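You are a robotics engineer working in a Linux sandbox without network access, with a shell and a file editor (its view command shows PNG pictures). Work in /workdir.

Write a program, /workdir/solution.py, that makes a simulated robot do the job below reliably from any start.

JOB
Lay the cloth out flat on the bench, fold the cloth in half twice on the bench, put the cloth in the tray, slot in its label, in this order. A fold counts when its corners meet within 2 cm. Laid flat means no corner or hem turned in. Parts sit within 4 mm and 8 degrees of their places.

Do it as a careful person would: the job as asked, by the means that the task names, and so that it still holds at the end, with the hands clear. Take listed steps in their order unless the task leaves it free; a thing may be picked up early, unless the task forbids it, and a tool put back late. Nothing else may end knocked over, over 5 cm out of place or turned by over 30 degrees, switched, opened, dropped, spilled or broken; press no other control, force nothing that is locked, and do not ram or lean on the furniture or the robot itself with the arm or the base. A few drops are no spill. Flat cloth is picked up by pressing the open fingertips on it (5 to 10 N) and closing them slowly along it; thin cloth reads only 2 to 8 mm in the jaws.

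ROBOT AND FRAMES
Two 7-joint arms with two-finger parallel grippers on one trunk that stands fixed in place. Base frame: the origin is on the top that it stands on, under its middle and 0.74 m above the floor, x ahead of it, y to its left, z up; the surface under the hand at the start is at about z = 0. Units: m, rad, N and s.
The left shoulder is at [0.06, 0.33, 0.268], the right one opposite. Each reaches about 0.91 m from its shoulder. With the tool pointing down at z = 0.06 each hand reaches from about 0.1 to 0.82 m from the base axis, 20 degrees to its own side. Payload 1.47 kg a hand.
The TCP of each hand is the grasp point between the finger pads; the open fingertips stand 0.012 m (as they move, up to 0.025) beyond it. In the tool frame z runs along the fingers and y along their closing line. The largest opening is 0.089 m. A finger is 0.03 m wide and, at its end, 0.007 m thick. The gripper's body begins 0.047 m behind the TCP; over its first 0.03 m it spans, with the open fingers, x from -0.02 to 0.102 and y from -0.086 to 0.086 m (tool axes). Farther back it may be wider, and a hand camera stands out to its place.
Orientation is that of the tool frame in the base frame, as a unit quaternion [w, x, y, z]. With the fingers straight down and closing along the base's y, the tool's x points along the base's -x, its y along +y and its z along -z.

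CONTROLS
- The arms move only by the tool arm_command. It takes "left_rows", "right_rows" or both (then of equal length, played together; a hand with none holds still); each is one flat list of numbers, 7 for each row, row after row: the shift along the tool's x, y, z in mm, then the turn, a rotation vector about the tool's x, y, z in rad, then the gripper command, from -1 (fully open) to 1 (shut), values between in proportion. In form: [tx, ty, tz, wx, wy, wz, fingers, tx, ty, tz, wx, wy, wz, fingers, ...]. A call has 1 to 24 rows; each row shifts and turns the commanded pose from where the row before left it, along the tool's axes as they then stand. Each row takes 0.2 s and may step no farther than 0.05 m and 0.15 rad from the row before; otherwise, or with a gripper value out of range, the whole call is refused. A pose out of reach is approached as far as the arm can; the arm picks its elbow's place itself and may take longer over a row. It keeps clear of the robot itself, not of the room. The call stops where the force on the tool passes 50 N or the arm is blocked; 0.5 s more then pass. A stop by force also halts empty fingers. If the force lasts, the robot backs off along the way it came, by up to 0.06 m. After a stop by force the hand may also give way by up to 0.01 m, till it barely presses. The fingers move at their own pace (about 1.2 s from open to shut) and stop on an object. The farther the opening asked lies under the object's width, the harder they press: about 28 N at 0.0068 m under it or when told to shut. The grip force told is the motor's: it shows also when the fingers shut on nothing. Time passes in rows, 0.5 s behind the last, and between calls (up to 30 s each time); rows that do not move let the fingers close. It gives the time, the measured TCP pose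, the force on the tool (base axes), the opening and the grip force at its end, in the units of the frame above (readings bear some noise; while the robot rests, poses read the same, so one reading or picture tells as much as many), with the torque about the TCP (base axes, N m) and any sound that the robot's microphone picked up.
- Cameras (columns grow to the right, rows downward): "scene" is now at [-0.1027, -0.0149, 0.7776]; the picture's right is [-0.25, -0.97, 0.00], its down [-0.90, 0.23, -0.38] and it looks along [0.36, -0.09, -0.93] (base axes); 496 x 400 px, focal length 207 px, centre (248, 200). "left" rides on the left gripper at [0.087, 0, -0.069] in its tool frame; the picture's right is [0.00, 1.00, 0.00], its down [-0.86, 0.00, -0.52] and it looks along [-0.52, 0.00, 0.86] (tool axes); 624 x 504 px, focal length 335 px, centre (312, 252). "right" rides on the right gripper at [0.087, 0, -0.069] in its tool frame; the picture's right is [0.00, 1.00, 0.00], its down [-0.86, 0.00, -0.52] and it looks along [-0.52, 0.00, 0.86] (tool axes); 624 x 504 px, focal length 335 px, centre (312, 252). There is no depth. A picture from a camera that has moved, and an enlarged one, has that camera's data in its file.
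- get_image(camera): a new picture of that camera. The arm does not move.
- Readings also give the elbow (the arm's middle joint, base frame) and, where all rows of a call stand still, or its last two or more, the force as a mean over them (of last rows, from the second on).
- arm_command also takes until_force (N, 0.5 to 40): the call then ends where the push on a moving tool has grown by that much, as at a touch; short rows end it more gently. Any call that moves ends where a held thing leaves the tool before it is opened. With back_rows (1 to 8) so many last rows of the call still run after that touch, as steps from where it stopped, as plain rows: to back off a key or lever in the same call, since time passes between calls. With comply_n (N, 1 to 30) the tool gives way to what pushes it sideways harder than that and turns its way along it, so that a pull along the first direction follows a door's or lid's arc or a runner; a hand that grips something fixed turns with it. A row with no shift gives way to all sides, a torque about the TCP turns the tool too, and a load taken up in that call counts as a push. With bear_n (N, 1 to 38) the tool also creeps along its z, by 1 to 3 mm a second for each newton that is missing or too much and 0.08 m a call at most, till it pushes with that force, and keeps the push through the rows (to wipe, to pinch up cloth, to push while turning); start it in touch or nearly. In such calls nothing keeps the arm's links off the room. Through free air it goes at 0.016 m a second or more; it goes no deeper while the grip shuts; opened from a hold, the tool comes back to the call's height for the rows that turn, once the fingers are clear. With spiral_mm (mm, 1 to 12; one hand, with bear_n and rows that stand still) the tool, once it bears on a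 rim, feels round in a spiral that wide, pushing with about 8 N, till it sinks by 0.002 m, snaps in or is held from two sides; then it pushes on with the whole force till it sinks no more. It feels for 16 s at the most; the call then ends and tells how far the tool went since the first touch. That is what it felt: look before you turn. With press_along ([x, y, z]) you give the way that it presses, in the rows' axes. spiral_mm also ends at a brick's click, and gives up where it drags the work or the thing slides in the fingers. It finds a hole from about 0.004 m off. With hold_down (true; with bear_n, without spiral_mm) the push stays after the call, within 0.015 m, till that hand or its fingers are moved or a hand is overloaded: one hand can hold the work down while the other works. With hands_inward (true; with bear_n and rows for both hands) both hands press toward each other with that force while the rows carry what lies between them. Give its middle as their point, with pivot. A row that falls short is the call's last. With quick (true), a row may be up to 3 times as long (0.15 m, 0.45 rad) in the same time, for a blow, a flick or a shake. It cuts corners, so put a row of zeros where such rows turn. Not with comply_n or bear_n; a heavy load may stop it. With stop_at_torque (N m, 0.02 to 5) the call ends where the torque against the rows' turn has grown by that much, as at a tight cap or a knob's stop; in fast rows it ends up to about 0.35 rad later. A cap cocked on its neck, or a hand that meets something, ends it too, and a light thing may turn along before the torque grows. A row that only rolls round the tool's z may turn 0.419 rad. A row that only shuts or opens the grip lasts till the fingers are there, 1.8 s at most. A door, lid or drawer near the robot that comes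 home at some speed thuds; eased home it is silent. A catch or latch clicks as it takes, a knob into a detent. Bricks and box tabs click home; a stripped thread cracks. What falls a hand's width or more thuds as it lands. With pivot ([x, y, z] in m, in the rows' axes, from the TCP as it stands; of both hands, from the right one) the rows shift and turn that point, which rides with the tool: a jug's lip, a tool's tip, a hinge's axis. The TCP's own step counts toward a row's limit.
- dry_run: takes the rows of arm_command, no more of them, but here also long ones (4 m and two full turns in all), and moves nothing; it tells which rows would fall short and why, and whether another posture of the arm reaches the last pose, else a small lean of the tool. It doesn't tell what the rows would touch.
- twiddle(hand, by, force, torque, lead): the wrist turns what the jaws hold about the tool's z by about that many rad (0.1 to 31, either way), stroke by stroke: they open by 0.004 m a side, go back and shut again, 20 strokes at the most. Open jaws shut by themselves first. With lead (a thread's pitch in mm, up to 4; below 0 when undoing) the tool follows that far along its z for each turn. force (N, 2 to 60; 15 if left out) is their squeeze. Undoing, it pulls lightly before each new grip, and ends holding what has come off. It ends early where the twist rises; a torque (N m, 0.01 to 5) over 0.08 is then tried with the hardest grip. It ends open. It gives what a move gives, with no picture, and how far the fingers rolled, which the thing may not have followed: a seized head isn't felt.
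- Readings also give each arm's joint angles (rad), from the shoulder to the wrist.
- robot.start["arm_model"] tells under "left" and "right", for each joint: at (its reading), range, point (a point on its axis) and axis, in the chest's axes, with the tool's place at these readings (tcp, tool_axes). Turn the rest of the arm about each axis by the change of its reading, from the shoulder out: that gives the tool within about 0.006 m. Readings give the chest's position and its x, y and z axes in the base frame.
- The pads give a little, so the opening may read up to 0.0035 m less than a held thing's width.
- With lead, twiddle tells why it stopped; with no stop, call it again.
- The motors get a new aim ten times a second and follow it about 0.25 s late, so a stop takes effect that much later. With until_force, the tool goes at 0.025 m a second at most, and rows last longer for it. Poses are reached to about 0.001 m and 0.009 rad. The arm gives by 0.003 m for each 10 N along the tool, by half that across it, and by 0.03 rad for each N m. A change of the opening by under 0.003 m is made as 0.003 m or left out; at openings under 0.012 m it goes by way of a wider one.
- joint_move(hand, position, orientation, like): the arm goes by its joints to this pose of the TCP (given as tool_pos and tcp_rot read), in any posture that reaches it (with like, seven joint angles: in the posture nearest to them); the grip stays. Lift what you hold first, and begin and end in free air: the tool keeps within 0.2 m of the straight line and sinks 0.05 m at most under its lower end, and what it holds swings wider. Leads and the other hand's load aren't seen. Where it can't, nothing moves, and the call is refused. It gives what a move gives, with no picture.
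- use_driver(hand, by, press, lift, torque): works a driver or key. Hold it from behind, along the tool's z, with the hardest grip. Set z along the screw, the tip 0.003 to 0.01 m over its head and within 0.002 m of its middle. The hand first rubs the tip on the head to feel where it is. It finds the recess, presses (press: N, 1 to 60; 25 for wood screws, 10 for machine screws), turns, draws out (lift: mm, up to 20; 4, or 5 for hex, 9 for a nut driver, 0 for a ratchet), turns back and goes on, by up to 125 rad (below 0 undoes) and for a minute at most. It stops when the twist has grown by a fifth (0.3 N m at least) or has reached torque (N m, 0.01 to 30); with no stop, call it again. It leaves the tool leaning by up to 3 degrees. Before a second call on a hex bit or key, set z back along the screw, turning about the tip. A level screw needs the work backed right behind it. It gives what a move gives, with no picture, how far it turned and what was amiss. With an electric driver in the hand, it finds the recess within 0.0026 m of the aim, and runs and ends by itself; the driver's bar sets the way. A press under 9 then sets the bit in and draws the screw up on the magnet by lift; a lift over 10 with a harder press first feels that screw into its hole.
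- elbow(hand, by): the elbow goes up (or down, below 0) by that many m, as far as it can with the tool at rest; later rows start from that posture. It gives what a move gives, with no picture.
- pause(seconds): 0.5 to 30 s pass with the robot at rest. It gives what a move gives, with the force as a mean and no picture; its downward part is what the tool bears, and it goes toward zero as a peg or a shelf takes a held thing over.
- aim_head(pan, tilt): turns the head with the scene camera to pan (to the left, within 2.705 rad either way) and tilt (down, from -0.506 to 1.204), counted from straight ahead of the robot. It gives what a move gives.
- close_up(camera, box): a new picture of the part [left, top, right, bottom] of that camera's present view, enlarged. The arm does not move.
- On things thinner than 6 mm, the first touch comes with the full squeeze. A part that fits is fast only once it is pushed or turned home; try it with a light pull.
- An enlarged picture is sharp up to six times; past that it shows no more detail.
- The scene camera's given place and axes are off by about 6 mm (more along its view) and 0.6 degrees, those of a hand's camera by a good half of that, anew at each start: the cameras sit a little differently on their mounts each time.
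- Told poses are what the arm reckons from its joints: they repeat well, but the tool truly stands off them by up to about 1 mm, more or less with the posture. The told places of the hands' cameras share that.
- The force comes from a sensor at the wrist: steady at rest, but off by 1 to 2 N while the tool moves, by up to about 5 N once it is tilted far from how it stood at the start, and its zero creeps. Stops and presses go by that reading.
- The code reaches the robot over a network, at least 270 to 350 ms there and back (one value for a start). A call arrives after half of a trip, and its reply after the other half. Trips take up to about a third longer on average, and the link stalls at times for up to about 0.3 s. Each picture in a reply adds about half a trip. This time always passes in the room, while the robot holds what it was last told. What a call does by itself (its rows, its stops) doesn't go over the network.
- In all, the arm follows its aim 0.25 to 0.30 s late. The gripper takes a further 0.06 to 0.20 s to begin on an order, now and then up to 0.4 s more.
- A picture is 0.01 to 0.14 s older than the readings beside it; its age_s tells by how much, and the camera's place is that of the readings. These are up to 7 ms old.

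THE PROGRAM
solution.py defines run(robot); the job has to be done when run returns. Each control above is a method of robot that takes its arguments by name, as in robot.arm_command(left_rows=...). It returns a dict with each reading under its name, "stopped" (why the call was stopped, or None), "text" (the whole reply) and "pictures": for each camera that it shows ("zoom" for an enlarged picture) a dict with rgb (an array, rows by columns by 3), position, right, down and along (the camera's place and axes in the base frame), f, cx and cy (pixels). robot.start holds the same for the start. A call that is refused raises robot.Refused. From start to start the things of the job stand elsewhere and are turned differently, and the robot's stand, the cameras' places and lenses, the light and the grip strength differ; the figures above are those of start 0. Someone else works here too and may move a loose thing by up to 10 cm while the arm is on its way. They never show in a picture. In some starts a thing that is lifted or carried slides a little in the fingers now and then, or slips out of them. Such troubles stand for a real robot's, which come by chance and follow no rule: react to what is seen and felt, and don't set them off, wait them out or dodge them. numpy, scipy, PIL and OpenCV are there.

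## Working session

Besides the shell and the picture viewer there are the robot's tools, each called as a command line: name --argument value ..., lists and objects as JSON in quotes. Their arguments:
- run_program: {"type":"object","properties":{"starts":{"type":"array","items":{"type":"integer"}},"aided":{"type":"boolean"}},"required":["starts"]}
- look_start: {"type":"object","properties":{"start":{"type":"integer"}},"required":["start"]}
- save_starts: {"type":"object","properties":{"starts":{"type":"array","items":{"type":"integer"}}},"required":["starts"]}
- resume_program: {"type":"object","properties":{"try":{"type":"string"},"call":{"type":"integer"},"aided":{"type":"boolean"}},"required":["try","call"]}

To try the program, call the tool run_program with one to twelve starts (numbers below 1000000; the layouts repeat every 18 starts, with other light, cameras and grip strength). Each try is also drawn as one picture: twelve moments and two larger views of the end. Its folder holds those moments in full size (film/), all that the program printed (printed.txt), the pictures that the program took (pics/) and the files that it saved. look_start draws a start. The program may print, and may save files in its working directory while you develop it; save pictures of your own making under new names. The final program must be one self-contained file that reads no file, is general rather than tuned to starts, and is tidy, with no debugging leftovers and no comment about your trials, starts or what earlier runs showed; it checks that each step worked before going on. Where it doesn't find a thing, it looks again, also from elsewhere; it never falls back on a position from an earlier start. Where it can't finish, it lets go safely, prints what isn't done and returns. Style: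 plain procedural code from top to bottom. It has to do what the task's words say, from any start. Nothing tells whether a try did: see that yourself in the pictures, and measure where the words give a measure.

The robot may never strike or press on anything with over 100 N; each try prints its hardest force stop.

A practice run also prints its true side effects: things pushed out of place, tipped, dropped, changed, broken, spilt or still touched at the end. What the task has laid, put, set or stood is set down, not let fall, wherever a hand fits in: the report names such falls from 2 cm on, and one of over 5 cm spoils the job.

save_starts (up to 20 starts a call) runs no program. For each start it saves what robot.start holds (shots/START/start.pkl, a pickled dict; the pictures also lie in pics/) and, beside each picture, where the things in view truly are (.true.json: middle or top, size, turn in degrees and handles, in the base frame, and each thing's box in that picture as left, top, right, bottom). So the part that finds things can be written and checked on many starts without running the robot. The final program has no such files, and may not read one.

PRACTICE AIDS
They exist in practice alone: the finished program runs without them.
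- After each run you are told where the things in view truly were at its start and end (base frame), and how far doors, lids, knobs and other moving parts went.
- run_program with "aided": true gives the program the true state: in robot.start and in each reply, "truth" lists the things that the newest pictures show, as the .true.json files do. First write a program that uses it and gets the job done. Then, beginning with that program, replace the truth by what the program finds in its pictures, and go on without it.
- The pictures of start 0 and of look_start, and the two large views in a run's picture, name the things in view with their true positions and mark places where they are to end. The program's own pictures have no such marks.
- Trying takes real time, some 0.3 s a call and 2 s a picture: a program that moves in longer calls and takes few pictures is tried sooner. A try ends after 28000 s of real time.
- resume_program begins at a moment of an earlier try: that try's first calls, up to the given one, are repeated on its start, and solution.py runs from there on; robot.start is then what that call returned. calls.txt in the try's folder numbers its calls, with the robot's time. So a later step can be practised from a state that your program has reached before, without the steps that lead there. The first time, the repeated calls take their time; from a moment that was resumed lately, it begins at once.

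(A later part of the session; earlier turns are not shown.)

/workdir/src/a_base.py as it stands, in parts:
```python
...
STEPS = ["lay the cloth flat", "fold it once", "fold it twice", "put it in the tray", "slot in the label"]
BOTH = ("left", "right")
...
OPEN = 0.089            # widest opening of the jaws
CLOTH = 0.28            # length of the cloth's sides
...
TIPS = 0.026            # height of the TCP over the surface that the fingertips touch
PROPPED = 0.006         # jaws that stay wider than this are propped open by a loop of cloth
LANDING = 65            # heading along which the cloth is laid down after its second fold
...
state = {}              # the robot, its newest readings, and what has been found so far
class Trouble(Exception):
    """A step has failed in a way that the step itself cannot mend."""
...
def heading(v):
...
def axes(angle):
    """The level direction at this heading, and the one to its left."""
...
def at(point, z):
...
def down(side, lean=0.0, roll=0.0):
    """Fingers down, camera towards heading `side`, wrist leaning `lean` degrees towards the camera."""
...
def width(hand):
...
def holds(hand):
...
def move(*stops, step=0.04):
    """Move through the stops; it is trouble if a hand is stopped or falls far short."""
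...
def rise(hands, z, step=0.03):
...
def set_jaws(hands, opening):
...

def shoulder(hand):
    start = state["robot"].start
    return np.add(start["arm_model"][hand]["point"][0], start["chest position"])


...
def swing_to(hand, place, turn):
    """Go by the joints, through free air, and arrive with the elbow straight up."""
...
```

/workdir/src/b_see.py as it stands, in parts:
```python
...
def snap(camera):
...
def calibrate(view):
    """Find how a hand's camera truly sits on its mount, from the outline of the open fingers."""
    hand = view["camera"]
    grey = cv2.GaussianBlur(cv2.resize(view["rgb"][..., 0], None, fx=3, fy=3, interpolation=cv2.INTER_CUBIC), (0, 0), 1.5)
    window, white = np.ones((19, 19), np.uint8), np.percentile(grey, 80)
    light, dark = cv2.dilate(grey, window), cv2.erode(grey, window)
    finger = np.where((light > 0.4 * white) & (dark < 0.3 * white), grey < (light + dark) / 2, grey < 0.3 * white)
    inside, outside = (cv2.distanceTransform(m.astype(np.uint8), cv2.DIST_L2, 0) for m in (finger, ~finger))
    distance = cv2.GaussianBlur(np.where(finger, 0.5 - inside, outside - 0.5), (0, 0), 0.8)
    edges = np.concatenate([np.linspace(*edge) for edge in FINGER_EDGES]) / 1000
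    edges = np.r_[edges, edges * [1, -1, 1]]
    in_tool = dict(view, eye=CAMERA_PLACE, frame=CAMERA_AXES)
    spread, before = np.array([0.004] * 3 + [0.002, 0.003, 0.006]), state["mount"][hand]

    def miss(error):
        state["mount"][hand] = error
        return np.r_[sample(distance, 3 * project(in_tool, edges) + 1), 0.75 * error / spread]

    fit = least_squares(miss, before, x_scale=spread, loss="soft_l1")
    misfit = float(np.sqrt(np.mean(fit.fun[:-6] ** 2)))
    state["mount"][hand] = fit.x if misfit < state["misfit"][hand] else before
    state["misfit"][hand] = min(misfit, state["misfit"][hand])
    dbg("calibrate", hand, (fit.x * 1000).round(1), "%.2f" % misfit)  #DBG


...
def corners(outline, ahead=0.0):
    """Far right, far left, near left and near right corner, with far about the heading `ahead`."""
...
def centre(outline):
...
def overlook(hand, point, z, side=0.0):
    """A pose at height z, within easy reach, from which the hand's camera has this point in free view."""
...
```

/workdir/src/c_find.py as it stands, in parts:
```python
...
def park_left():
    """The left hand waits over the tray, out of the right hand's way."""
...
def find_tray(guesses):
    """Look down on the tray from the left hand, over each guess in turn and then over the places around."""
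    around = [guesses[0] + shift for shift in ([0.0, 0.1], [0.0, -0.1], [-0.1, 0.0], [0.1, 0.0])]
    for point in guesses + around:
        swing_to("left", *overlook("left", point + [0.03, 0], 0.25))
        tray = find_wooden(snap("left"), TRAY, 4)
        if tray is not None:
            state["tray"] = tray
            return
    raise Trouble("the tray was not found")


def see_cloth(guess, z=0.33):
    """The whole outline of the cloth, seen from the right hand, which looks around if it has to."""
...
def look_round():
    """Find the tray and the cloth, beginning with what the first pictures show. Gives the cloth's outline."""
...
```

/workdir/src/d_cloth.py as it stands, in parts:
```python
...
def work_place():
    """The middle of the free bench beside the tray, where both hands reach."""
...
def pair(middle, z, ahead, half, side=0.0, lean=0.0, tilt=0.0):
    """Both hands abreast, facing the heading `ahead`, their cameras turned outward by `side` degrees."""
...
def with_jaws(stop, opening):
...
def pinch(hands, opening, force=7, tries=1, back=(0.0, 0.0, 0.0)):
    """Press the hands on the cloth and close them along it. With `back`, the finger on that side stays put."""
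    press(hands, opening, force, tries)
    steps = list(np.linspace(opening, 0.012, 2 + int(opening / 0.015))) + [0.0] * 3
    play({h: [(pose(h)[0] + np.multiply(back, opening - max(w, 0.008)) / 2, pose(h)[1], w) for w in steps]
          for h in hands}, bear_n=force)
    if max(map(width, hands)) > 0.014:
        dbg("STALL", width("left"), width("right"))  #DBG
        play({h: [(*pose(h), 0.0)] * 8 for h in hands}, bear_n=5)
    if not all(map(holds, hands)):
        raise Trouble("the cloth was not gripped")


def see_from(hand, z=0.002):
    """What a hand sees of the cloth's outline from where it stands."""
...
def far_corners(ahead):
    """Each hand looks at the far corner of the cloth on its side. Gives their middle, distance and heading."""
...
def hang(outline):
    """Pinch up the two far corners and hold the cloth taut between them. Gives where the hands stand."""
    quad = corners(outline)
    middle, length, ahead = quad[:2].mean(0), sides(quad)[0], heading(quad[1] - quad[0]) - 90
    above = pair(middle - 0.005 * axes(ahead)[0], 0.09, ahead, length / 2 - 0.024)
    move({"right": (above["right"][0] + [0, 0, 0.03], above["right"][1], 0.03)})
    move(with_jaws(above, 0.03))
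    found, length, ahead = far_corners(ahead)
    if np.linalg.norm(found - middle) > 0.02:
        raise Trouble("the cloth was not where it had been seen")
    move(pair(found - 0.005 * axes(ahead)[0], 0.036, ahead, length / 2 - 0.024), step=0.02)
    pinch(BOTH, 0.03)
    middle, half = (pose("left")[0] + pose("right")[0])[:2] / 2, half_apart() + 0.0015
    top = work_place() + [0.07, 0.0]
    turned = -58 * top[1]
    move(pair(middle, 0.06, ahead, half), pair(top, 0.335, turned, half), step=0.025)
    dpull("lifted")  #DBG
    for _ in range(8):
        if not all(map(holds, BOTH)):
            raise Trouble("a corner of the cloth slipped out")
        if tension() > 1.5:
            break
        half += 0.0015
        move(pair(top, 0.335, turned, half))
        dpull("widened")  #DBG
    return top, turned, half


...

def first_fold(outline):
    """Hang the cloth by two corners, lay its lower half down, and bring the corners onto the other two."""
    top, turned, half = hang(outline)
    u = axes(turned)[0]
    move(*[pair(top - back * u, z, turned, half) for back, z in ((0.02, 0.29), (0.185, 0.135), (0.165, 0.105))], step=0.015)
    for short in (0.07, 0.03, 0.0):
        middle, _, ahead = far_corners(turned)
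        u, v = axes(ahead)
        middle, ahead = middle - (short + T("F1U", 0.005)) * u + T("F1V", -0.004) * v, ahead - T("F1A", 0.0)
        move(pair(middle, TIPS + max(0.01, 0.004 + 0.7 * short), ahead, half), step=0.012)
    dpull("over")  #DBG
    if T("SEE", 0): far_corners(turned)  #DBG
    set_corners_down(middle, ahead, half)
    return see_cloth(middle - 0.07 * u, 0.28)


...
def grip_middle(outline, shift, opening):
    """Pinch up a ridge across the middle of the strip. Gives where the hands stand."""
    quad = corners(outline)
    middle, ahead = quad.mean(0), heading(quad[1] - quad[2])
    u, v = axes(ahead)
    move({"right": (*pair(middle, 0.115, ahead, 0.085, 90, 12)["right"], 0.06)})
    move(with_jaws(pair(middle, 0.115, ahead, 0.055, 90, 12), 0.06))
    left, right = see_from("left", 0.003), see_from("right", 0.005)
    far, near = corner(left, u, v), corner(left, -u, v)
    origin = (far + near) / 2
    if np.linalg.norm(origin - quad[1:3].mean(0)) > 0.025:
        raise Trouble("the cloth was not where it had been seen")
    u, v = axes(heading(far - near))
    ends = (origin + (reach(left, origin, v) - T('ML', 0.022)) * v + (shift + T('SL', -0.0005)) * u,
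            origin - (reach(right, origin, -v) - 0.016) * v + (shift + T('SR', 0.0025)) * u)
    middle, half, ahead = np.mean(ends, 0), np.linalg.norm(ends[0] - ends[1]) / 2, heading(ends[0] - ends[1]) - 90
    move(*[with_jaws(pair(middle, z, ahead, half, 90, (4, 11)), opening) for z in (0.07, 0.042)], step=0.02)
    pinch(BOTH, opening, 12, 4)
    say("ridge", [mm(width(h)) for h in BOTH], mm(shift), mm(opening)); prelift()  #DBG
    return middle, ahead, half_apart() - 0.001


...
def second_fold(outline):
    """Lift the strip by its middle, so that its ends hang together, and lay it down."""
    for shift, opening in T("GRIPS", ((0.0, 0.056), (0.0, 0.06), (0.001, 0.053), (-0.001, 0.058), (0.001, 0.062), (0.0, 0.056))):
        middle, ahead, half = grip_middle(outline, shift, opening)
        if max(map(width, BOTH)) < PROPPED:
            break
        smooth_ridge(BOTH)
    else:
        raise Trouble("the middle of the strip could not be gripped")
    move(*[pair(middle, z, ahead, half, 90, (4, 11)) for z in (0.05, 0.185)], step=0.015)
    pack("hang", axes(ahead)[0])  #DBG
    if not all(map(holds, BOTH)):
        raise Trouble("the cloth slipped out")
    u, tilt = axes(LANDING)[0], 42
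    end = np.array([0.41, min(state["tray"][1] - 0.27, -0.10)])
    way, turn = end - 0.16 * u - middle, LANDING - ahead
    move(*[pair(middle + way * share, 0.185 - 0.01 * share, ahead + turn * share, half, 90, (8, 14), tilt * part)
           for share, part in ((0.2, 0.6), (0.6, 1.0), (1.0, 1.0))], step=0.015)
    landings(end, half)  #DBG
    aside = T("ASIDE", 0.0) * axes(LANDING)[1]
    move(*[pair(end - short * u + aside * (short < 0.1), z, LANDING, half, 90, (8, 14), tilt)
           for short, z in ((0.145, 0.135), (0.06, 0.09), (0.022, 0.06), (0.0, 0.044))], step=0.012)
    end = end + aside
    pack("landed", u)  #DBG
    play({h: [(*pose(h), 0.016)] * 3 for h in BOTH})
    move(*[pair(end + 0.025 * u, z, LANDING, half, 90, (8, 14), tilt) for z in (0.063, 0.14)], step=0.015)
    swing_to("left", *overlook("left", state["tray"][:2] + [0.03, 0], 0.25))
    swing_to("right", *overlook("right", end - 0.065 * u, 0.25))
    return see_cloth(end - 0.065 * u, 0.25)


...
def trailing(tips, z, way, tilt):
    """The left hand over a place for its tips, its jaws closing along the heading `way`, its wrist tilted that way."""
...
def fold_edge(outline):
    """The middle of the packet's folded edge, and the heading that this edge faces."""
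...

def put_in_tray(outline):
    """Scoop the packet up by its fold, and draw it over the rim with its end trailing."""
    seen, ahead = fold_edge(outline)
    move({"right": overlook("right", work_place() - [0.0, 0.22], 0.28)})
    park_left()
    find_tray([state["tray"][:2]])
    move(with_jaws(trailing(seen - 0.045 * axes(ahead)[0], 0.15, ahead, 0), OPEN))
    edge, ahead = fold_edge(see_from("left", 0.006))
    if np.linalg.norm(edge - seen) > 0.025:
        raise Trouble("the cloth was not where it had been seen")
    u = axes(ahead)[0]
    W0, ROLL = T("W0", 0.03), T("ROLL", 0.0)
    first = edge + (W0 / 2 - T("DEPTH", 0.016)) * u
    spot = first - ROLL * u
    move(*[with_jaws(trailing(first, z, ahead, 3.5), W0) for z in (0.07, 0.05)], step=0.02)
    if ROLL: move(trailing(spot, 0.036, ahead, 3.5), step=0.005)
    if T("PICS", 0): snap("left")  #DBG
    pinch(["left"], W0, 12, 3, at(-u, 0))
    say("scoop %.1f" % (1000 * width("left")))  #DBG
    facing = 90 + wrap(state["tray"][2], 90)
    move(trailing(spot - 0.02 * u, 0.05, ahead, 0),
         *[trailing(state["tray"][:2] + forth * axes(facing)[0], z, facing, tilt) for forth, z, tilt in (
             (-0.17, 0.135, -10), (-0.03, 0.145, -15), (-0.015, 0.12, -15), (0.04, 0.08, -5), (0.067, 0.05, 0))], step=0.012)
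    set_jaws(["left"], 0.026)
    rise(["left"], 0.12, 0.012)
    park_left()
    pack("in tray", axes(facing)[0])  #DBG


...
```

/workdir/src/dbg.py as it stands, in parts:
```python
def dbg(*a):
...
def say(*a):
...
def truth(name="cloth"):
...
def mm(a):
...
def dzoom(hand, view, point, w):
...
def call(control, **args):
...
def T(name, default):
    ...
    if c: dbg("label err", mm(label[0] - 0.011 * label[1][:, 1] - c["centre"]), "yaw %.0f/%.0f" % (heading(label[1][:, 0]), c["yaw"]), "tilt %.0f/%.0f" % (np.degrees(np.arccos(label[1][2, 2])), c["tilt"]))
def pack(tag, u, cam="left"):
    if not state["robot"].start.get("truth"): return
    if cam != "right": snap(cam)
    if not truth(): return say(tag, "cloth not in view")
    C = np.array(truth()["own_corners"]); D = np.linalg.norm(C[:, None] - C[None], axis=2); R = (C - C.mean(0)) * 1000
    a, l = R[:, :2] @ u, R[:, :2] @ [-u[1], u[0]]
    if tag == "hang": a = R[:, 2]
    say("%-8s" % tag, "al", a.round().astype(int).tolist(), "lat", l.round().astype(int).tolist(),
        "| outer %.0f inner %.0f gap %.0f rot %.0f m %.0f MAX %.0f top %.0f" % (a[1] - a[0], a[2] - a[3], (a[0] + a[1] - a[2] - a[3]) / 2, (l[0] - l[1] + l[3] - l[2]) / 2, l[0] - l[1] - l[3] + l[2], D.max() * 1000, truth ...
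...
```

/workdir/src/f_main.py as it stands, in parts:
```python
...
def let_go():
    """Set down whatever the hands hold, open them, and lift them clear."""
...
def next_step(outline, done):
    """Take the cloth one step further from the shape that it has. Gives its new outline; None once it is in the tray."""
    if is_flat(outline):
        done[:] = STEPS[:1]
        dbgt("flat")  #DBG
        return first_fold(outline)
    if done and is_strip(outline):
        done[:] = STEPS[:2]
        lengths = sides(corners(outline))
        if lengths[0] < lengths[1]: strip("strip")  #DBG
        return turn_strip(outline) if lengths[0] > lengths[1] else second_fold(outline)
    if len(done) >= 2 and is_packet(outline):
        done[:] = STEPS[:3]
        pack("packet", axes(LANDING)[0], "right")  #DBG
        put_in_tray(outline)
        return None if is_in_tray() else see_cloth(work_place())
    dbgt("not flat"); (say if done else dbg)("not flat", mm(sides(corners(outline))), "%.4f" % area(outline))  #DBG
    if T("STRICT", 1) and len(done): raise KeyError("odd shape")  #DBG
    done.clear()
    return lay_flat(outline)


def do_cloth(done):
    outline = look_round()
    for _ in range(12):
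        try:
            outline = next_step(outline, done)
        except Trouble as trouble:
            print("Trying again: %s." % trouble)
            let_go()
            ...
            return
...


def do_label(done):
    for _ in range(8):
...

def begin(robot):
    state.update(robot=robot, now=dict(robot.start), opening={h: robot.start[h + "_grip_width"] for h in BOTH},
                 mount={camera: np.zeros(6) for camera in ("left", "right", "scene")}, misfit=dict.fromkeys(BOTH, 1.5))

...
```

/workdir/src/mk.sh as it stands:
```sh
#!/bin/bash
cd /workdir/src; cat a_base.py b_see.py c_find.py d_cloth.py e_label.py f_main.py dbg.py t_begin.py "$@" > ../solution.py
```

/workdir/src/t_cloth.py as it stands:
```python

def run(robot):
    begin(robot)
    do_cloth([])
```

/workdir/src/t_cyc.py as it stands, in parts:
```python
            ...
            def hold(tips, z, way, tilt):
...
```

```bash
cd /workdir/runs; ls | tail -8; D=$(ls -d 188_start45*); ls $D $D/pics | head -60; cat $D/printed.txt; cut -c1-200 $D/log.txt | tail -40; tail -30 $D/calls.txt | cut -c1-250
```

```text
187_start43
187_start44
187_start45
187_start47
187_start48
187_start49
188_start45
188_start50
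188_start45:
calls.txt
film
film.png
log.txt
pics
printed.txt
solution.py

188_start45/pics:
000_left.json
000_left.png
000_right.json
000_right.png
000_scene.json
000_scene.png
002_left.json
002_left.png
007_right.json
007_right.png
017_right.json
017_right.png
021_left.json
021_left.png
022_right.json
022_right.png
034_left.json
034_left.png
035_right.json
035_right.png
037_left.json
037_left.png
038_right.json
038_right.png
041_left.json
041_left.png
042_right.json
042_right.png
052_right.json
052_right.png
061_right.json
061_right.png
065_left.json
065_left.png
066_right.json
066_right.png
079_left.json
079_left.png
084_left.json
084_left.png
091_left.json
091_left.png
096_left.json
096_left.png
102_left.json
102_left.png
108_left.json
108_left.png
115_left.json
115_left.png
strip      top-bottom (ahead, left): right [6, -5] left [-9, -5] len [291, 291] top 14
ridge [4, 4] 0 56
hang     al [2, 3, -5, 1] lat [1, -4, 4, -2] | outer 1 inner -6 gap 5 rot -1 m 11 MAX 11 top 179
low      al [4, 0, -5, 1] lat [2, -4, 5, -3] | outer -4 inner -7 gap 4 rot -1 m 14 MAX 11 top 39
long     al [3, 1, -5, 1] lat [1, -5, 6, -2] | outer -2 inner -6 gap 4 rot -1 m 13 MAX 12 top 46
lowearly al [5, -3, -2, 0] lat [2, -7, 6, -1] | outer -8 inner -2 gap 1 rot 1 m 16 MAX 13 top 47
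back     al [0, 5, -5, 0] lat [1, -3, 2, 0] | outer 4 inner -5 gap 5 rot 1 m 7 MAX 12 top 47
wiggle   al [5, 1, -6, 0] lat [5, -7, 0, 1] | outer -4 inner -5 gap 6 rot 6 m 12 MAX 13 top 46
slow     al [5, 1, -6, 0] lat [4, -5, 2, -1] | outer -4 inner -6 gap 6 rot 3 m 13 MAX 11 top 46
landed   al [3, 2, -5, 0] lat [3, -5, 2, 0] | outer -1 inner -5 gap 5 rot 3 m 10 MAX 10 top 46
packet   al [3, 2, -5, 0] lat [3, -5, 2, 0] | outer -1 inner -5 gap 5 rot 3 m 10 MAX 10 top 22
Trying again: the cloth was not gripped.
Traceback (most recent call last):
  File "solution.py", line 1006, in do_cloth
    outline = next_step(outline, done)
  File "solution.py", line 994, in next_step
    put_in_tray(outline)
    ~~~~~~~~~~~^^^^^^^^^
  File "solution.py", line 790, in put_in_tray
    pinch(["left"], W0, 12, 3, at(-u, 0))
    ~~~~~^^^^^^^^^^^^^^^^^^^^^^^^^^^^^^^^
  File "solution.py", line 551, in pinch
    raise Trouble("the cloth was not gripped")
<run_path>.Trouble: the cloth was not gripped

During handling of the above exception, another exception occurred:

Traceback (most recent call last):
  File "solution.py", line 1179, in run
    do_cloth([])
    ~~~~~~~~^^^^
  File "solution.py", line 1010, in do_cloth
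    find_tray([state["tray"][:2]])
    ~~~~~~~~~^^^^^^^^^^^^^^^^^^^^^
  File "solution.py", line 463, in find_tray
    raise Trouble("the tray was not found")
<run_path>.Trouble: the tray was not found
[38] far corners [506, -456] [521, -176] hands [500, -430, 90] [511, -200, 90] true [[507, -455, 3], [520, -176, 5], [220, -164, 1], [232, -442, 1]]
[46] uneven [0.44 0.5 ]
[55]    lifted apart 229.5 pull 1.5 1.9 w 2.0 2.0 z 328 331
[60] far corners [449, -452] [363, -186] hands [338, -472, 104] [268, -252, 107] true [[347, -476, 68], [269, -247, 70], [374, -182, 2], [448, -451, 1]]
[63] far corners [449, -452] [374, -183] hands [372, -454, 80] [300, -233, 78] true [[380, -457, 44], [301, -230, 41], [374, -182, 2], [448, -451, 1]]
[66] far corners [448, -451] [376, -180] hands [409, -441, 51] [346, -218, 52] true [[418, -446, 16], [348, -214, 14], [375, -179, 2], [446, -452, 1]]
[69]    over apart 232.2 pull 4.2 4.3 w 2.0 2.0 z 36 36
[80] calibrate right [ 1.8 -3.1 -7.8  1.8 -2.9 -0.1] 0.34
[80] seen [[452, -453], [380, -171], [234, -204], [312, -498]] [291, 150, 304, 147] 0.0414
[97] seen [[560, -324], [558, -180], [267, -177], [259, -324]] [144, 291, 148, 301] 0.0406
[97] strip      top-bottom (ahead, left): right [6, -5] left [-9, -5] len [291, 291] top 14
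[115] uneven [ 0.08 -0.38]
[116] uneven [ 0.08 -0.38]
[118] uneven [ 0.2  -0.41]
[119] uneven [ 0.14 -0.08]
[128] ridge [4, 4] 0 56
[132] short left [ 0.4117 -0.1959  0.185 ] [-0.0016  0.0033 -0.0084]
[132] hang     al [2, 3, -5, 1] lat [1, -4, 4, -2] | outer 1 inner -6 gap 5 rot -1 m 11 MAX 11 top 179
[143] low      al [4, 0, -5, 1] lat [2, -4, 5, -3] | outer -4 inner -7 gap 4 rot -1 m 14 MAX 11 top 39
[156] long     al [3, 1, -5, 1] lat [1, -5, 6, -2] | outer -2 inner -6 gap 4 rot -1 m 13 MAX 12 top 46
[166] lowearly al [5, -3, -2, 0] lat [2, -7, 6, -1] | outer -8 inner -2 gap 1 rot 1 m 16 MAX 13 top 47
[178] back     al [0, 5, -5, 0] lat [1, -3, 2, 0] | outer 4 inner -5 gap 5 rot 1 m 7 MAX 12 top 47
[192] wiggle   al [5, 1, -6, 0] lat [5, -7, 0, 1] | outer -4 inner -5 gap 6 rot 6 m 12 MAX 13 top 46
[212] slow     al [5, 1, -6, 0] lat [4, -5, 2, -1] | outer -4 inner -6 gap 6 rot 3 m 13 MAX 11 top 46
[222] landed   al [3, 2, -5, 0] lat [3, -5, 2, 0] | outer -1 inner -5 gap 5 rot 3 m 10 MAX 10 top 46
[235] seen [[421, -418], [483, -280], [344, -214], [288, -353]] [151, 154, 149, 148] 0.0206
[235] packet   al [3, 2, -5, 0] lat [3, -5, 2, 0] | outer -1 inner -5 gap 5 rot 3 m 10 MAX 10 top 22
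[235] packet [154, 149, 148, 151] 0.0206
[241] calibrate left [-4.8 -1.3 -4.3  9.3  4.6 -0.8] 0.93
[241] find left 2 0.82 [  0.3816   0.0103 360.2579]
[245] calibrate left [-3.6 -2.1 -3.9  0.5 -3.9  1. ] 2.80
[245] packet [152, 147, 145, 151] 0.0203
[254] uneven [1.23]
[255] uneven [0.69]
[257] uneven [0.32]
[269] find left 2 0.55 None
[271] find left 2 0.55 None
[274] find left 2 0.55 None
[277] find left 2 0.55 None
[280] find left 2 0.55 None
94 227.4 s arm_command
95 230.7 s joint_move
96 232.8 s joint_move
97 234.6 s arm_command
98 235.0 s get_image
99 238.1 s arm_command
100 239.8 s arm_command
101 240.9 s joint_move
102 241.5 s get_image
103 245.4 s arm_command
104 245.8 s get_image
105 249.2 s arm_command
106 252.1 s arm_command
107 253.7 s arm_command
108 255.2 s arm_command
109 256.8 s arm_command
110 259.7 s arm_command
111 261.9 s arm_command
112 264.0 s arm_command
113 266.7 s arm_command
114 268.8 s joint_move
115 269.1 s get_image
116 270.7 s joint_move
117 271.1 s get_image
118 273.9 s joint_move
119 274.3 s get_image
120 277.2 s joint_move
121 277.5 s get_image
122 280.4 s joint_move
123 280.8 s get_image
```

```bash
cd /workdir/runs/188_start45; python3 ../../dev/mont.py m1 3 0.7 pics/102_left.png pics/104_left.png pics/108_left.png pics/115_left.png pics/117_left.png pics/098_right.png 2>&1 | tail -1; ls pics | tail -20; ls film
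```

```text
FileNotFoundError: [Errno 2] No such file or directory: 'pics/104_left.png'
115_left.json
115_left.png
120_left.json
120_left.png
127_right.json
127_right.png
132_left.json
132_left.png
134_left.json
134_left.png
147_left.json
147_left.png
149_left.json
149_left.png
151_left.json
151_left.png
153_left.json
153_left.png
155_left.json
155_left.png
00_0s.png
01_19s.png
02_36s.png
03_55s.png
04_72s.png
05_92s.png
06_110s.png
07_137s.png
08_166s.png
09_204s.png
10_240s.png
11_281s.png
```

View /workdir/runs/188_start45/film.png

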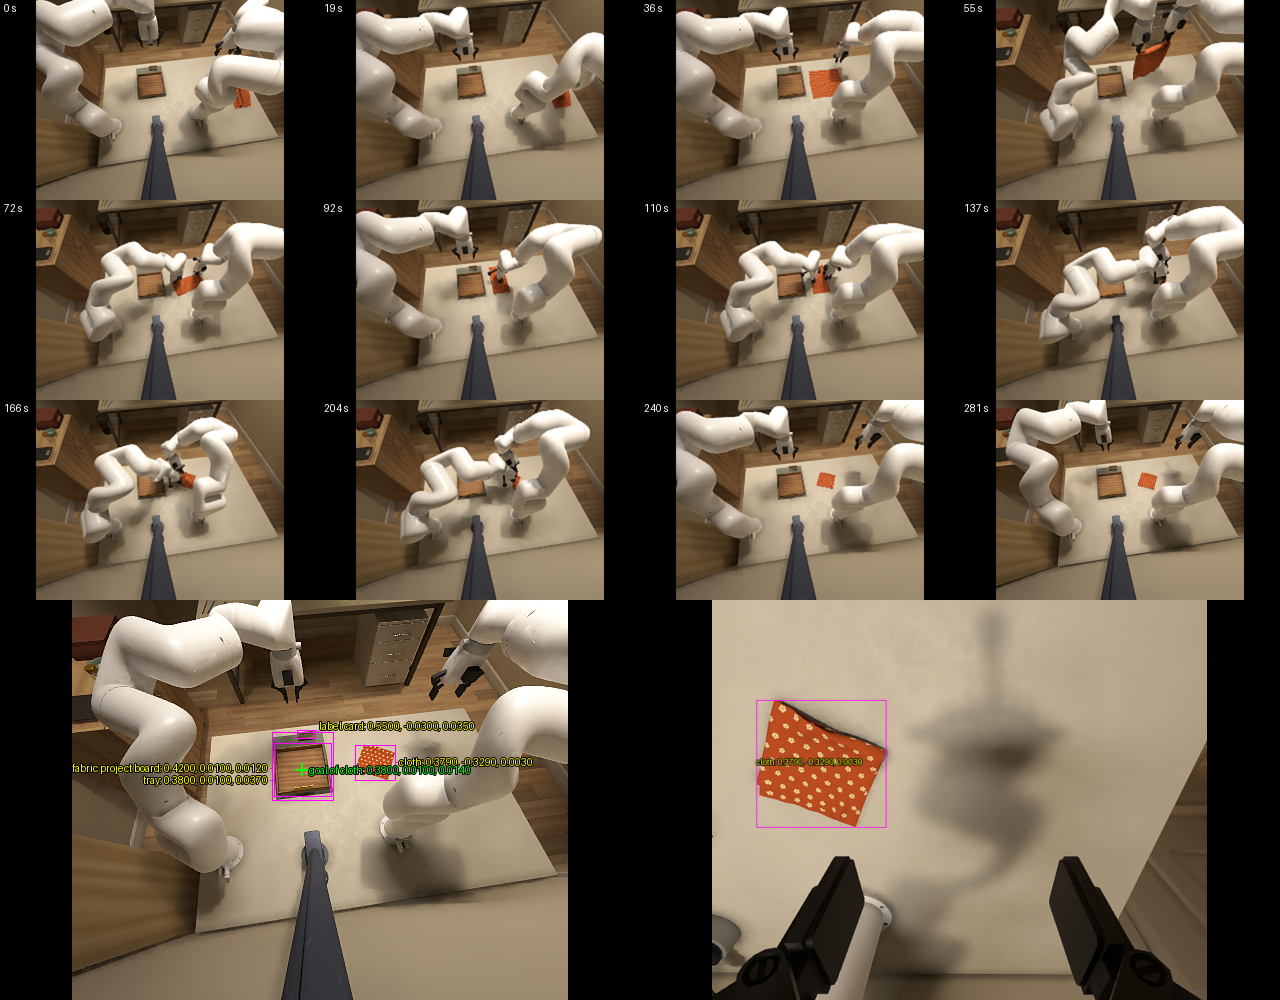

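```bash
cd /workdir/runs/188_start45; python3 ../../dev/mont.py m1 2 1.0 pics/132_left.png pics/134_left.png pics/147_left.png pics/149_left.png
```

```text
(no output)
```

View /workdir/pics/m1.png

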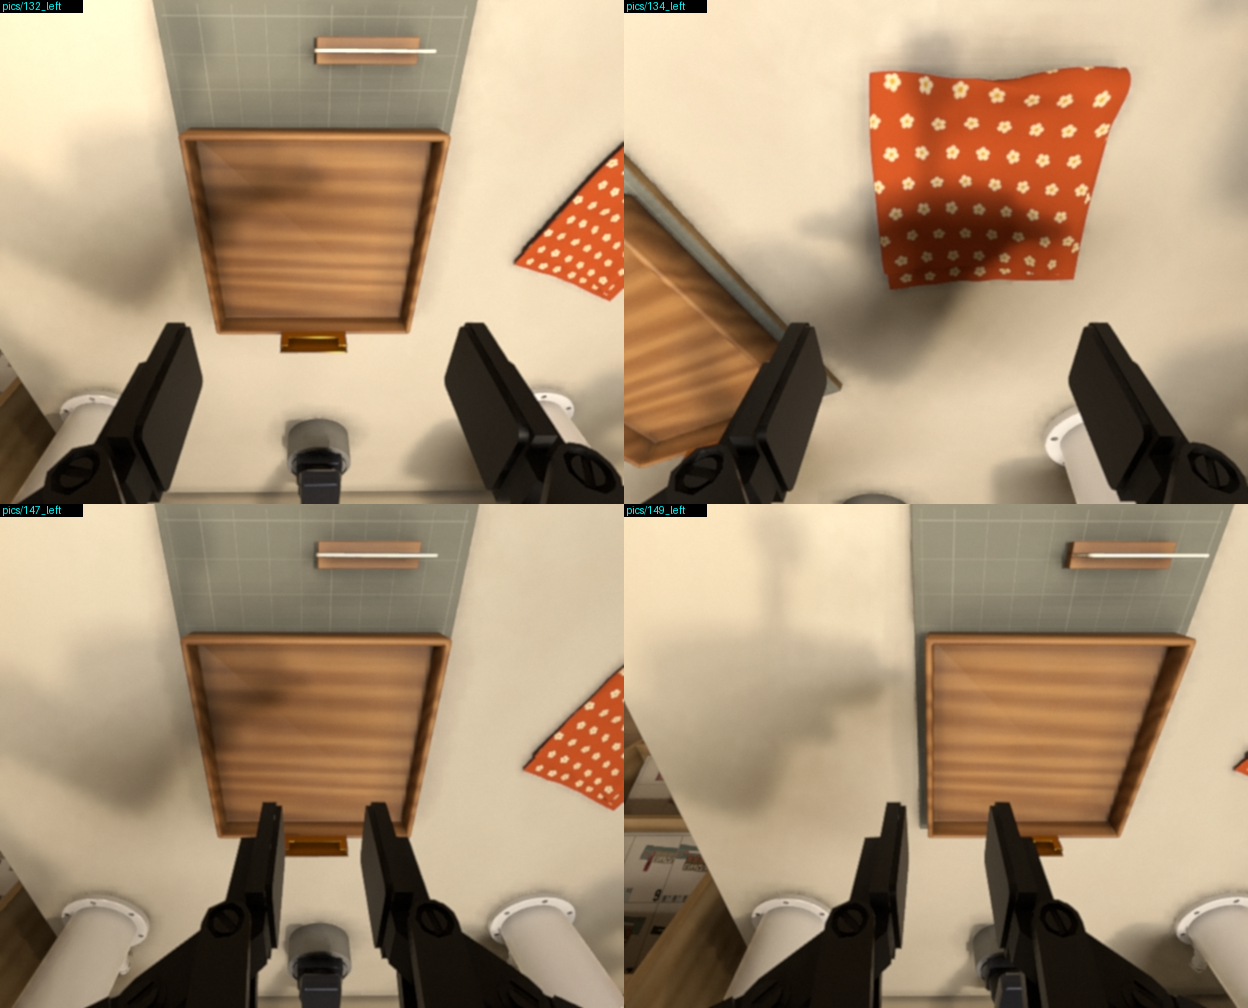

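```bash
cd /workdir/runs; for d in 17[5-9]_* 18[0-9]_*; do [ -f $d/log.txt ] && echo "$d L: $(grep 'calibrate left' $d/log.txt | awk '{printf "%s%s ", $1, $NF}') R: $(grep 'calibrate right' $d/log.txt | awk '{printf "%s%s ", $1, $NF}')"; done | cut -c1-220
```

```text
175_start101 L: [5]0.33  R: [12]1.07 [31]0.34 
175_start102 L: [4]0.31  R: [12]0.93 [32]0.24 
175_start104 L: [4]0.30  R: [12]0.47 [14]3.21 [34]0.44 [82]0.34 
175_start43 L: [4]0.40 [169]0.34  R: [11]0.94 [30]2.71 [85]0.71 [102]8.52 [163]0.66 
176_start46 L: [161]0.26  R: [156]0.35 
177_start46 L: [161]0.26  R: [156]0.34 
178_start46 L: [160]0.25  R: [156]0.34 
179_start46 L: [160]0.24  R: [156]0.35 
180_start101 L: [5]0.32  R: [12]0.97 [31]0.33 
180_start102 L: [4]0.33  R: [12]0.94 [31]0.24 
180_start43 L: [4]0.40 [156]0.35 [160]5.10  R: [11]0.38 [29]3.36 [82]0.71 [97]5.32 [150]0.66 
180_start46 L: [4]0.21  R: [12]0.29 
181_start101 L: [5]0.32  R: [12]1.14 [31]0.32 
181_start102 L: [4]0.32  R: [12]0.94 [31]0.25 
181_start43 L: [4]0.39  R: [11]1.96 [13]2.99 [31]3.81 [74]1.36 [111]1.74 
181_start46 L: [4]0.21  R: [12]0.28 
182_start102 L:  R: 
183_start102 L:  R: 
184_start102 L:  R: [97]1.13 
185_start101 L:  R: [101]7.71 
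186_start46 L:  R: [98]7.46 
187_start43 L: [4]0.37 [159]0.35  R: [11]0.80 [82]0.52 
187_start44 L: [3]0.39 [172]0.39 [175]6.61 [203]0.44 [203]0.44  R: [10]0.64 [12]1.80 [83]0.32 
187_start45 L: [5]0.83  R: [12]1.81 
187_start47 L: [4]0.44 [169]0.58 [173]10.73  R: [11]1.72 [31]1.08 [79]0.33 
187_start48 L: [5]0.30  R: [12]1.05 [32]0.67 
187_start49 L: [4]0.79 [276]0.84 [276]0.83  R: [11]2.58 [31]2.31 [78]0.45 [94]5.22 
188_start45 L: [5]0.82 [241]0.93 [245]2.80  R: [12]1.01 [80]0.34 
188_start50 L: [4]0.36 [277]0.38 [277]0.40  R: [12]0.44 [32]0.44 [84]0.48 [101]5.57 [238]0.44 
```

```bash
cd /workdir; ls dev; cat src/off.py; grep -h "calibrate" runs/187_start45/log.txt runs/188_start45/log.txt runs/187_start49/log.txt runs/187_start47/log.txt; grep -h "far corners" runs/187_start45/log.txt runs/187_start49/log.txt | cut -c1-220
```

```text
c_cal.py
col.py
crop.py
e1.py
e10.py
e11.py
e12.py
e13.py
e14.py
e15.py
e16.py
e17.py
e18.py
e19.py
e2.py
e20.py
e21.py
e22.py
e23.py
e24.py
e3.py
e4.py
e5.py
e6.py
e7.py
e8.py
e9.py
fing.py
fing2.py
grid.py
kin.py
lab.sh
last.sh
lib0.py
mont.py
show.sh
t1.py
tri.py
util.py
import json, glob, time, pickle, re
from PIL import Image
for f in ('a_base','b_see','dbg'): exec(open('/workdir/src/%s.py'%f).read())
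np.set_printoptions(precision=3,suppress=True,linewidth=200)
class Rb: pass
rb=Rb(); rb.start=pickle.load(open('/workdir/shots/0/start.pkl','rb'))
def reset():
    state.update(robot=rb, now={'time':0}, mount={c: np.zeros(6) for c in ("left","right","scene")}, misfit={h:1.5 for h in BOTH})
reset()
def load(f,cam=None):
    P=json.load(open(f.replace('.png','.json'))); P['rgb']=np.array(Image.open(f).convert('RGB'))
    return prepare(P, cam or f.split('_')[-1][:-4])
def true_corners(d,tag):
    l=[l for l in open(d+'/printed.txt') if 'TRUE '+tag in l][-1]
    return np.array(eval(re.search(r'\[\[.*\]\]',l).group(0)))/1000
[5] calibrate left [-4.9 -1.  -4.4 12.8  5.4 -0.8] 0.83
[12] calibrate right [ 2.1 -3.1 -7.6  1.5 -4.3  0.6] 1.81
[5] calibrate left [-5.  -0.8 -4.5 14.   6.1 -1. ] 0.82
[12] calibrate right [ 2.  -3.1 -7.6  1.7 -3.6  0.5] 1.01
[80] calibrate right [ 1.8 -3.1 -7.8  1.8 -2.9 -0.1] 0.34
[241] calibrate left [-4.8 -1.3 -4.3  9.3  4.6 -0.8] 0.93
[245] calibrate left [-3.6 -2.1 -3.9  0.5 -3.9  1. ] 2.80
[4] calibrate left [-2.6  1.9 -1.3 12.3  0.4  2.1] 0.79
[11] calibrate right [ 2.2  2.4  6.4 -3.6  2.6 -0.1] 2.58
[31] calibrate right [ 2.1  2.3  6.3 -3.7  2.5 -0.3] 2.31
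[78] calibrate right [ 2.   2.5  6.2 -2.2  3.5 -0.6] 0.45
[94] calibrate right [ 2.   2.4  6.2 -3.4  3.8 -0.6] 5.22
[276] calibrate left [-2.5  1.8 -1.2 11.  -0.5  2.3] 0.84
[276] calibrate left [-2.6  1.5 -1.1  8.2  0.4  2.2] 0.83
[4] calibrate left [-0.9  0.8 11.3 -4.8 -0.  -0. ] 0.44
[11] calibrate right [ 3.   2.7  3.7 -2.6  0.5  3.5] 1.72
[31] calibrate right [ 2.6  2.5  3.8 -2.7  1.9  0.9] 1.08
[79] calibrate right [ 2.6  2.8  3.7 -0.1  1.8  0.9] 0.33
[169] calibrate left [-0.8  0.8 11.2 -4.7 -0.2 -0. ] 0.58
[173] calibrate left [ -0.5   0.4  11.4 -10.5  -3.9  -0.1] 10.73
[39] far corners [495, -454] [523, -177] hands [490, -428, 90] [509, -202, 91] true [[501, -455, 3], [523, -178, 5], [224, -156, 1], [227, -434, 1]]
[65] far corners [441, -452] [371, -209] hands [338, -469, 105] [269, -252, 107] true [[354, -470, 73], [272, -246, 70], [362, -211, 2], [463, -444, 1]]
[68] far corners [457, -447] [370, -209] hands [366, -462, 78] [302, -243, 80] true [[383, -464, 47], [305, -237, 42], [362, -211, 2], [464, -445, 1]]
[71] far corners [471, -448] [369, -209] hands [420, -448, 52] [342, -234, 50] true [[438, -449, 21], [344, -225, 15], [360, -211, 4], [476, -446, 1]]
[36] far corners [509, -460] [519, -180] hands [504, -433, 90] [516, -200, 89] true [[505, -460, 3], [519, -181, 5], [221, -169, 1], [230, -447, 1]]
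[60] far corners [442, -455] [359, -187] hands [338, -471, 104] [268, -249, 107] true [[342, -472, 66], [272, -244, 70], [370, -186, 1], [438, -457, 1]]
[63] far corners [445, -454] [370, -184] hands [364, -456, 79] [294, -234, 79] true [[368, -458, 41], [298, -230, 41], [370, -186, 1], [438, -457, 1]]
[65] far corners [443, -455] [372, -181] hands [405, -442, 51] [342, -218, 51] true [[409, -443, 13], [346, -212, 14], [372, -184, 1], [437, -457, 1]]
```

```bash
cd /workdir/runs; for d in 1[6-9][0-9]_*; do [ -f $d/log.txt ] && grep -B1 -E "\] packet +al" $d/log.txt | head -2 | tr '\n' ' ' | sed -E 's/.*\]\] (\[[0-9, ]*\] [0-9.]*).*\| (.*)/'$d' \1 \2\n/' ; done | awk 'NF>5' | sort -k18 -n | cut -c1-200
```

```text
[150] seen [[477, -393], [514, -242], [374, -201], [338, -349]] [155, 146, 153, 146] 0.0210 [150] packet   along [9, -2, -11, 5] lat [6, -3, -1, -2] z [-1, 1, 1, -1] rot 5 max 21 top 23 [156] seen [[4
188_start45 [151, 154, 149, 148] 0.0206 outer -1 inner -5 gap 5 rot 3 m 10 MAX 10 top 22 
187_start48 [156, 154, 146, 145] 0.0204 outer -8 inner -6 gap 3 rot 2 m 15 MAX 12 top 23 
187_start49 [158, 159, 142, 150] 0.0215 outer -8 inner -4 gap 3 rot -1 m 15 MAX 12 top 23 
187_start47 [148, 153, 146, 155] 0.0215 outer -7 inner -8 gap 6 rot 12 m 17 MAX 22 top 29 
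188_start50 [152, 151, 148, 155] 0.0214 outer -5 inner -7 gap 4 rot 13 m 17 MAX 22 top 26 
187_start44 [148, 152, 152, 154] 0.0221 outer -7 inner -10 gap 6 rot 16 m 17 MAX 26 top 28 
```

```bash
cd /workdir/src; python3 - <<'E'
import re
def sub(f,a,b):
    s=open(f).read(); assert s.count(a)==1,(f,a,s.count(a)); open(f,'w').write(s.replace(a,b))
sub('b_see.py',"misfit = float(np.sqrt(np.mean(fit.fun[:-6] ** 2)))","misfit = float(np.sqrt(np.mean(np.minimum(fit.fun[:-6] ** 2, 2.25))))")
sub('f_main.py',"misfit=dict.fromkeys(BOTH, 1.5)","misfit=dict.fromkeys(BOTH, 0.9)")
sub('c_find.py','''        swing_to("left", *overlook("left", point + [0.03, 0], 0.25))
''','''        swing_to("left", *overlook("left", point + [0.03, 0], 0.25))
        open_wide("left")
''')
sub('a_base.py','''def shoulder(hand):''','''def open_wide(hand):
    if width(hand) < OPEN - 0.001:
        set_jaws([hand], OPEN)


def shoulder(hand):''')
sub('d_cloth.py','''above["right"][1], 0.03)})
    move(with_jaws(above, 0.03))
''','''above["right"][1], OPEN)})
    move(with_jaws(above, OPEN))
''')
sub('d_cloth.py','''    move(pair(found - 0.005 * axes(ahead)[0], 0.036, ahead, length / 2 - 0.024), step=0.02)
''','''    set_jaws(BOTH, 0.03)
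    move(pair(found - 0.005 * axes(ahead)[0], 0.036, ahead, length / 2 - 0.024), step=0.02)
''')
sub('d_cloth.py','''    u = axes(turned)[0]
    move(*[pair(top - back * u, z, turned, half) for back, z in ((0.02, 0.29), (0.185, 0.135), (0.165, 0.105))], step=0.015)
    for short in (0.07, 0.03, 0.0):
        middle, _, ahead = far_corners(turned)
        u, v = axes(ahead)
        middle, ahead = middle - (short + T("F1U", 0.005)) * u + T("F1V", -0.004) * v, ahead - T("F1A", 0.0)
        move(pair(middle, TIPS + max(0.01, 0.004 + 0.7 * short), ahead, half), step=0.012)
''','''    middle, ahead = lay_lower_half(top, turned, half)
    for short in (0.07, 0.03, 0.0):
        if short < 0.07:
            middle, _, ahead = far_corners(turned)
        u, v = axes(ahead)
        middle = middle - (short + T("F1U", 0.005)) * u + T("F1V", -0.002) * v
        move(pair(middle, TIPS + max(0.01, 0.004 + 0.7 * short), ahead, half), step=0.012)
''')
sub('d_cloth.py','''def first_fold(outline):''','''def lay_lower_half(top, turned, half):
    """Lay the lower half of the hanging cloth down, anew if it pleats. Gives the middle and heading of its far edge."""
    u = axes(turned)[0]
    for _ in range(3):
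        move(*[pair(top - back * u, z, turned, half) for back, z in ((0.02, 0.29), (0.185, 0.135), (0.165, 0.105))], step=0.015)
        middle, length, ahead = far_corners(turned)
        if abs(length - CLOTH) < 0.013 and abs(ahead - turned) < 6:
            return middle, ahead
        say("PLEAT", mm(length), ahead - turned)  #DBG
        move(pair(top - 0.12 * u, 0.26, turned, half), pair(top, 0.335, turned, half), step=0.02)
        call("pause", seconds=1.0)
    raise Trouble("the cloth did not lie down smoothly")


def first_fold(outline):''')
sub('d_cloth.py',"(shift + T('SL', -0.0005)) * u","(shift + T('SL', 0.0)) * u")
sub('d_cloth.py','T("ASIDE", 0.0)','T("ASIDE", 0.015)')
s=open('d_cloth.py').read()
a=s.index('def put_in_tray'); b=s.index('    facing = 90 + wrap')
s=s[:a]+'''def scoop(seen, ahead):
    """Set one finger on the packet's fold and slide the other under it. Gives where the tips are, and their heading."""
    for depth in (0.016, 0.02, 0.024):
        move(with_jaws(trailing(seen - 0.045 * axes(ahead)[0], 0.15, ahead, 0), OPEN))
        edge, ahead = fold_edge(see_from("left", 0.006))
        if np.linalg.norm(edge - seen) > 0.025:
            raise Trouble("the cloth was not where it had been seen")
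        u = axes(ahead)[0]
        seen, tips = edge, edge + (0.015 - depth) * u
        move(*[with_jaws(trailing(tips, z, ahead, 3.5), 0.03) for z in (0.07, 0.05)], step=0.02)
        gripped = pinch(["left"], 0.03, 12, 3, at(-u, 0))
        say("scoop %.1f" % (1000 * width("left")))  #DBG
        if gripped:
            return tips, ahead
        rise(["left"], 0.08, 0.015)
    raise Trouble("the packet was not gripped")


def put_in_tray(outline):
    """Scoop the packet up by its fold, and draw it over the rim with its end trailing."""
    move({"right": overlook("right", work_place() - [0.0, 0.22], 0.28)})
    park_left()
    find_tray([state["tray"][:2]])
    tips, ahead = scoop(*fold_edge(outline))
'''+s[b:]
s=s.replace("trailing(spot - 0.02 * u, 0.05, ahead, 0)","trailing(tips - 0.02 * axes(ahead)[0], 0.05, ahead, 0)")
open('d_cloth.py','w').write(s)
sub('d_cloth.py','''    if not all(map(holds, hands)):
        raise Trouble("the cloth was not gripped")
''','''    return all(map(holds, hands))
''')
sub('d_cloth.py','''    """Press the hands on the cloth and close them along it. With `back`, the finger on that side stays put."""''','''    """Press on the cloth and close along it; the finger on the side `back` stays put. Gives whether the hands hold."""''')
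sub('d_cloth.py','''    pinch(BOTH, 0.03)
''','''    if not pinch(BOTH, 0.03):
        raise Trouble("the cloth was not gripped")
''')
sub('d_cloth.py','''        if max(map(width, BOTH)) < PROPPED:''','''        if all(holds(hand) and width(hand) < PROPPED for hand in BOTH):''')
s=open('f_main.py').read()
a=s.index('def do_cloth'); b=s.index('def do_label')
s=s[:a]+'''def look_again(outline):
    find_tray([state["tray"][:2]])
    swing_to("right", *overlook("right", centre(outline), 0.33))
    return see_cloth(centre(outline))


def do_cloth(done):
    outline, lost = look_round(), False
    for _ in range(20):
        try:
            outline, lost = look_again(outline) if lost else next_step(outline, done), False
        except (Trouble, state["robot"].Refused) as trouble:
            print("Trying again: %s." % trouble)
            let_go()
            lost = True
        if outline is None:
            done[:] = STEPS[:4]
            return
    raise Trouble("the cloth did not take the shape that it should")


'''+s[b:]
s=s.replace('''        pack("packet", axes(LANDING)[0], "right")  #DBG
''','''        pack("packet", axes(LANDING)[0], "right"); peek(outline)  #DBG
''')
open('f_main.py','w').write(s)
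open('dbg.py','a').write('''def peek(outline):
    if not T("PEEK", 0): return
    c = corners(outline, LANDING)[3]
    for name, place, turn in (("top", at(c + axes(0)[0] * -0.02, 0.10), down(0)), ("side", at(c + axes(-60)[0] * 0.075, 0.075), down(-60, 35))):
        try:
            swing_to("right", place + [0, 0, 0.06], turn); move({"right": (place, turn, OPEN)})
            v = snap("right"); dzoom("right", v, at(c, 0.003), 160)
            dbg("peek", name, np.array(truth()["own_corners"]).round(4).tolist() if truth() else None)
        except (Trouble, state["robot"].Refused) as t: say("peek", name, t)
    rise(["right"], 0.2)
''')
sub('d_cloth.py','''    pack("landed", u)  #DBG
''','''    pack("landed", u, "both")  #DBG
''')
sub('dbg.py','''def pack(tag, u, cam="left"):
    if not state["robot"].start.get("truth"): return
    if cam != "right": snap(cam)
''','''def pack(tag, u, cam="left"):
    if not state["robot"].start.get("truth"): return
    if cam == "both": snap("right")
    if cam != "right": snap("left")
''')
E
./pp.sh t_cloth.py 'PAR=dict(PEEK=1)'; python3 -m pyflakes ../solution.py | head
```

```text
python3.13: No module named pyflakes
```

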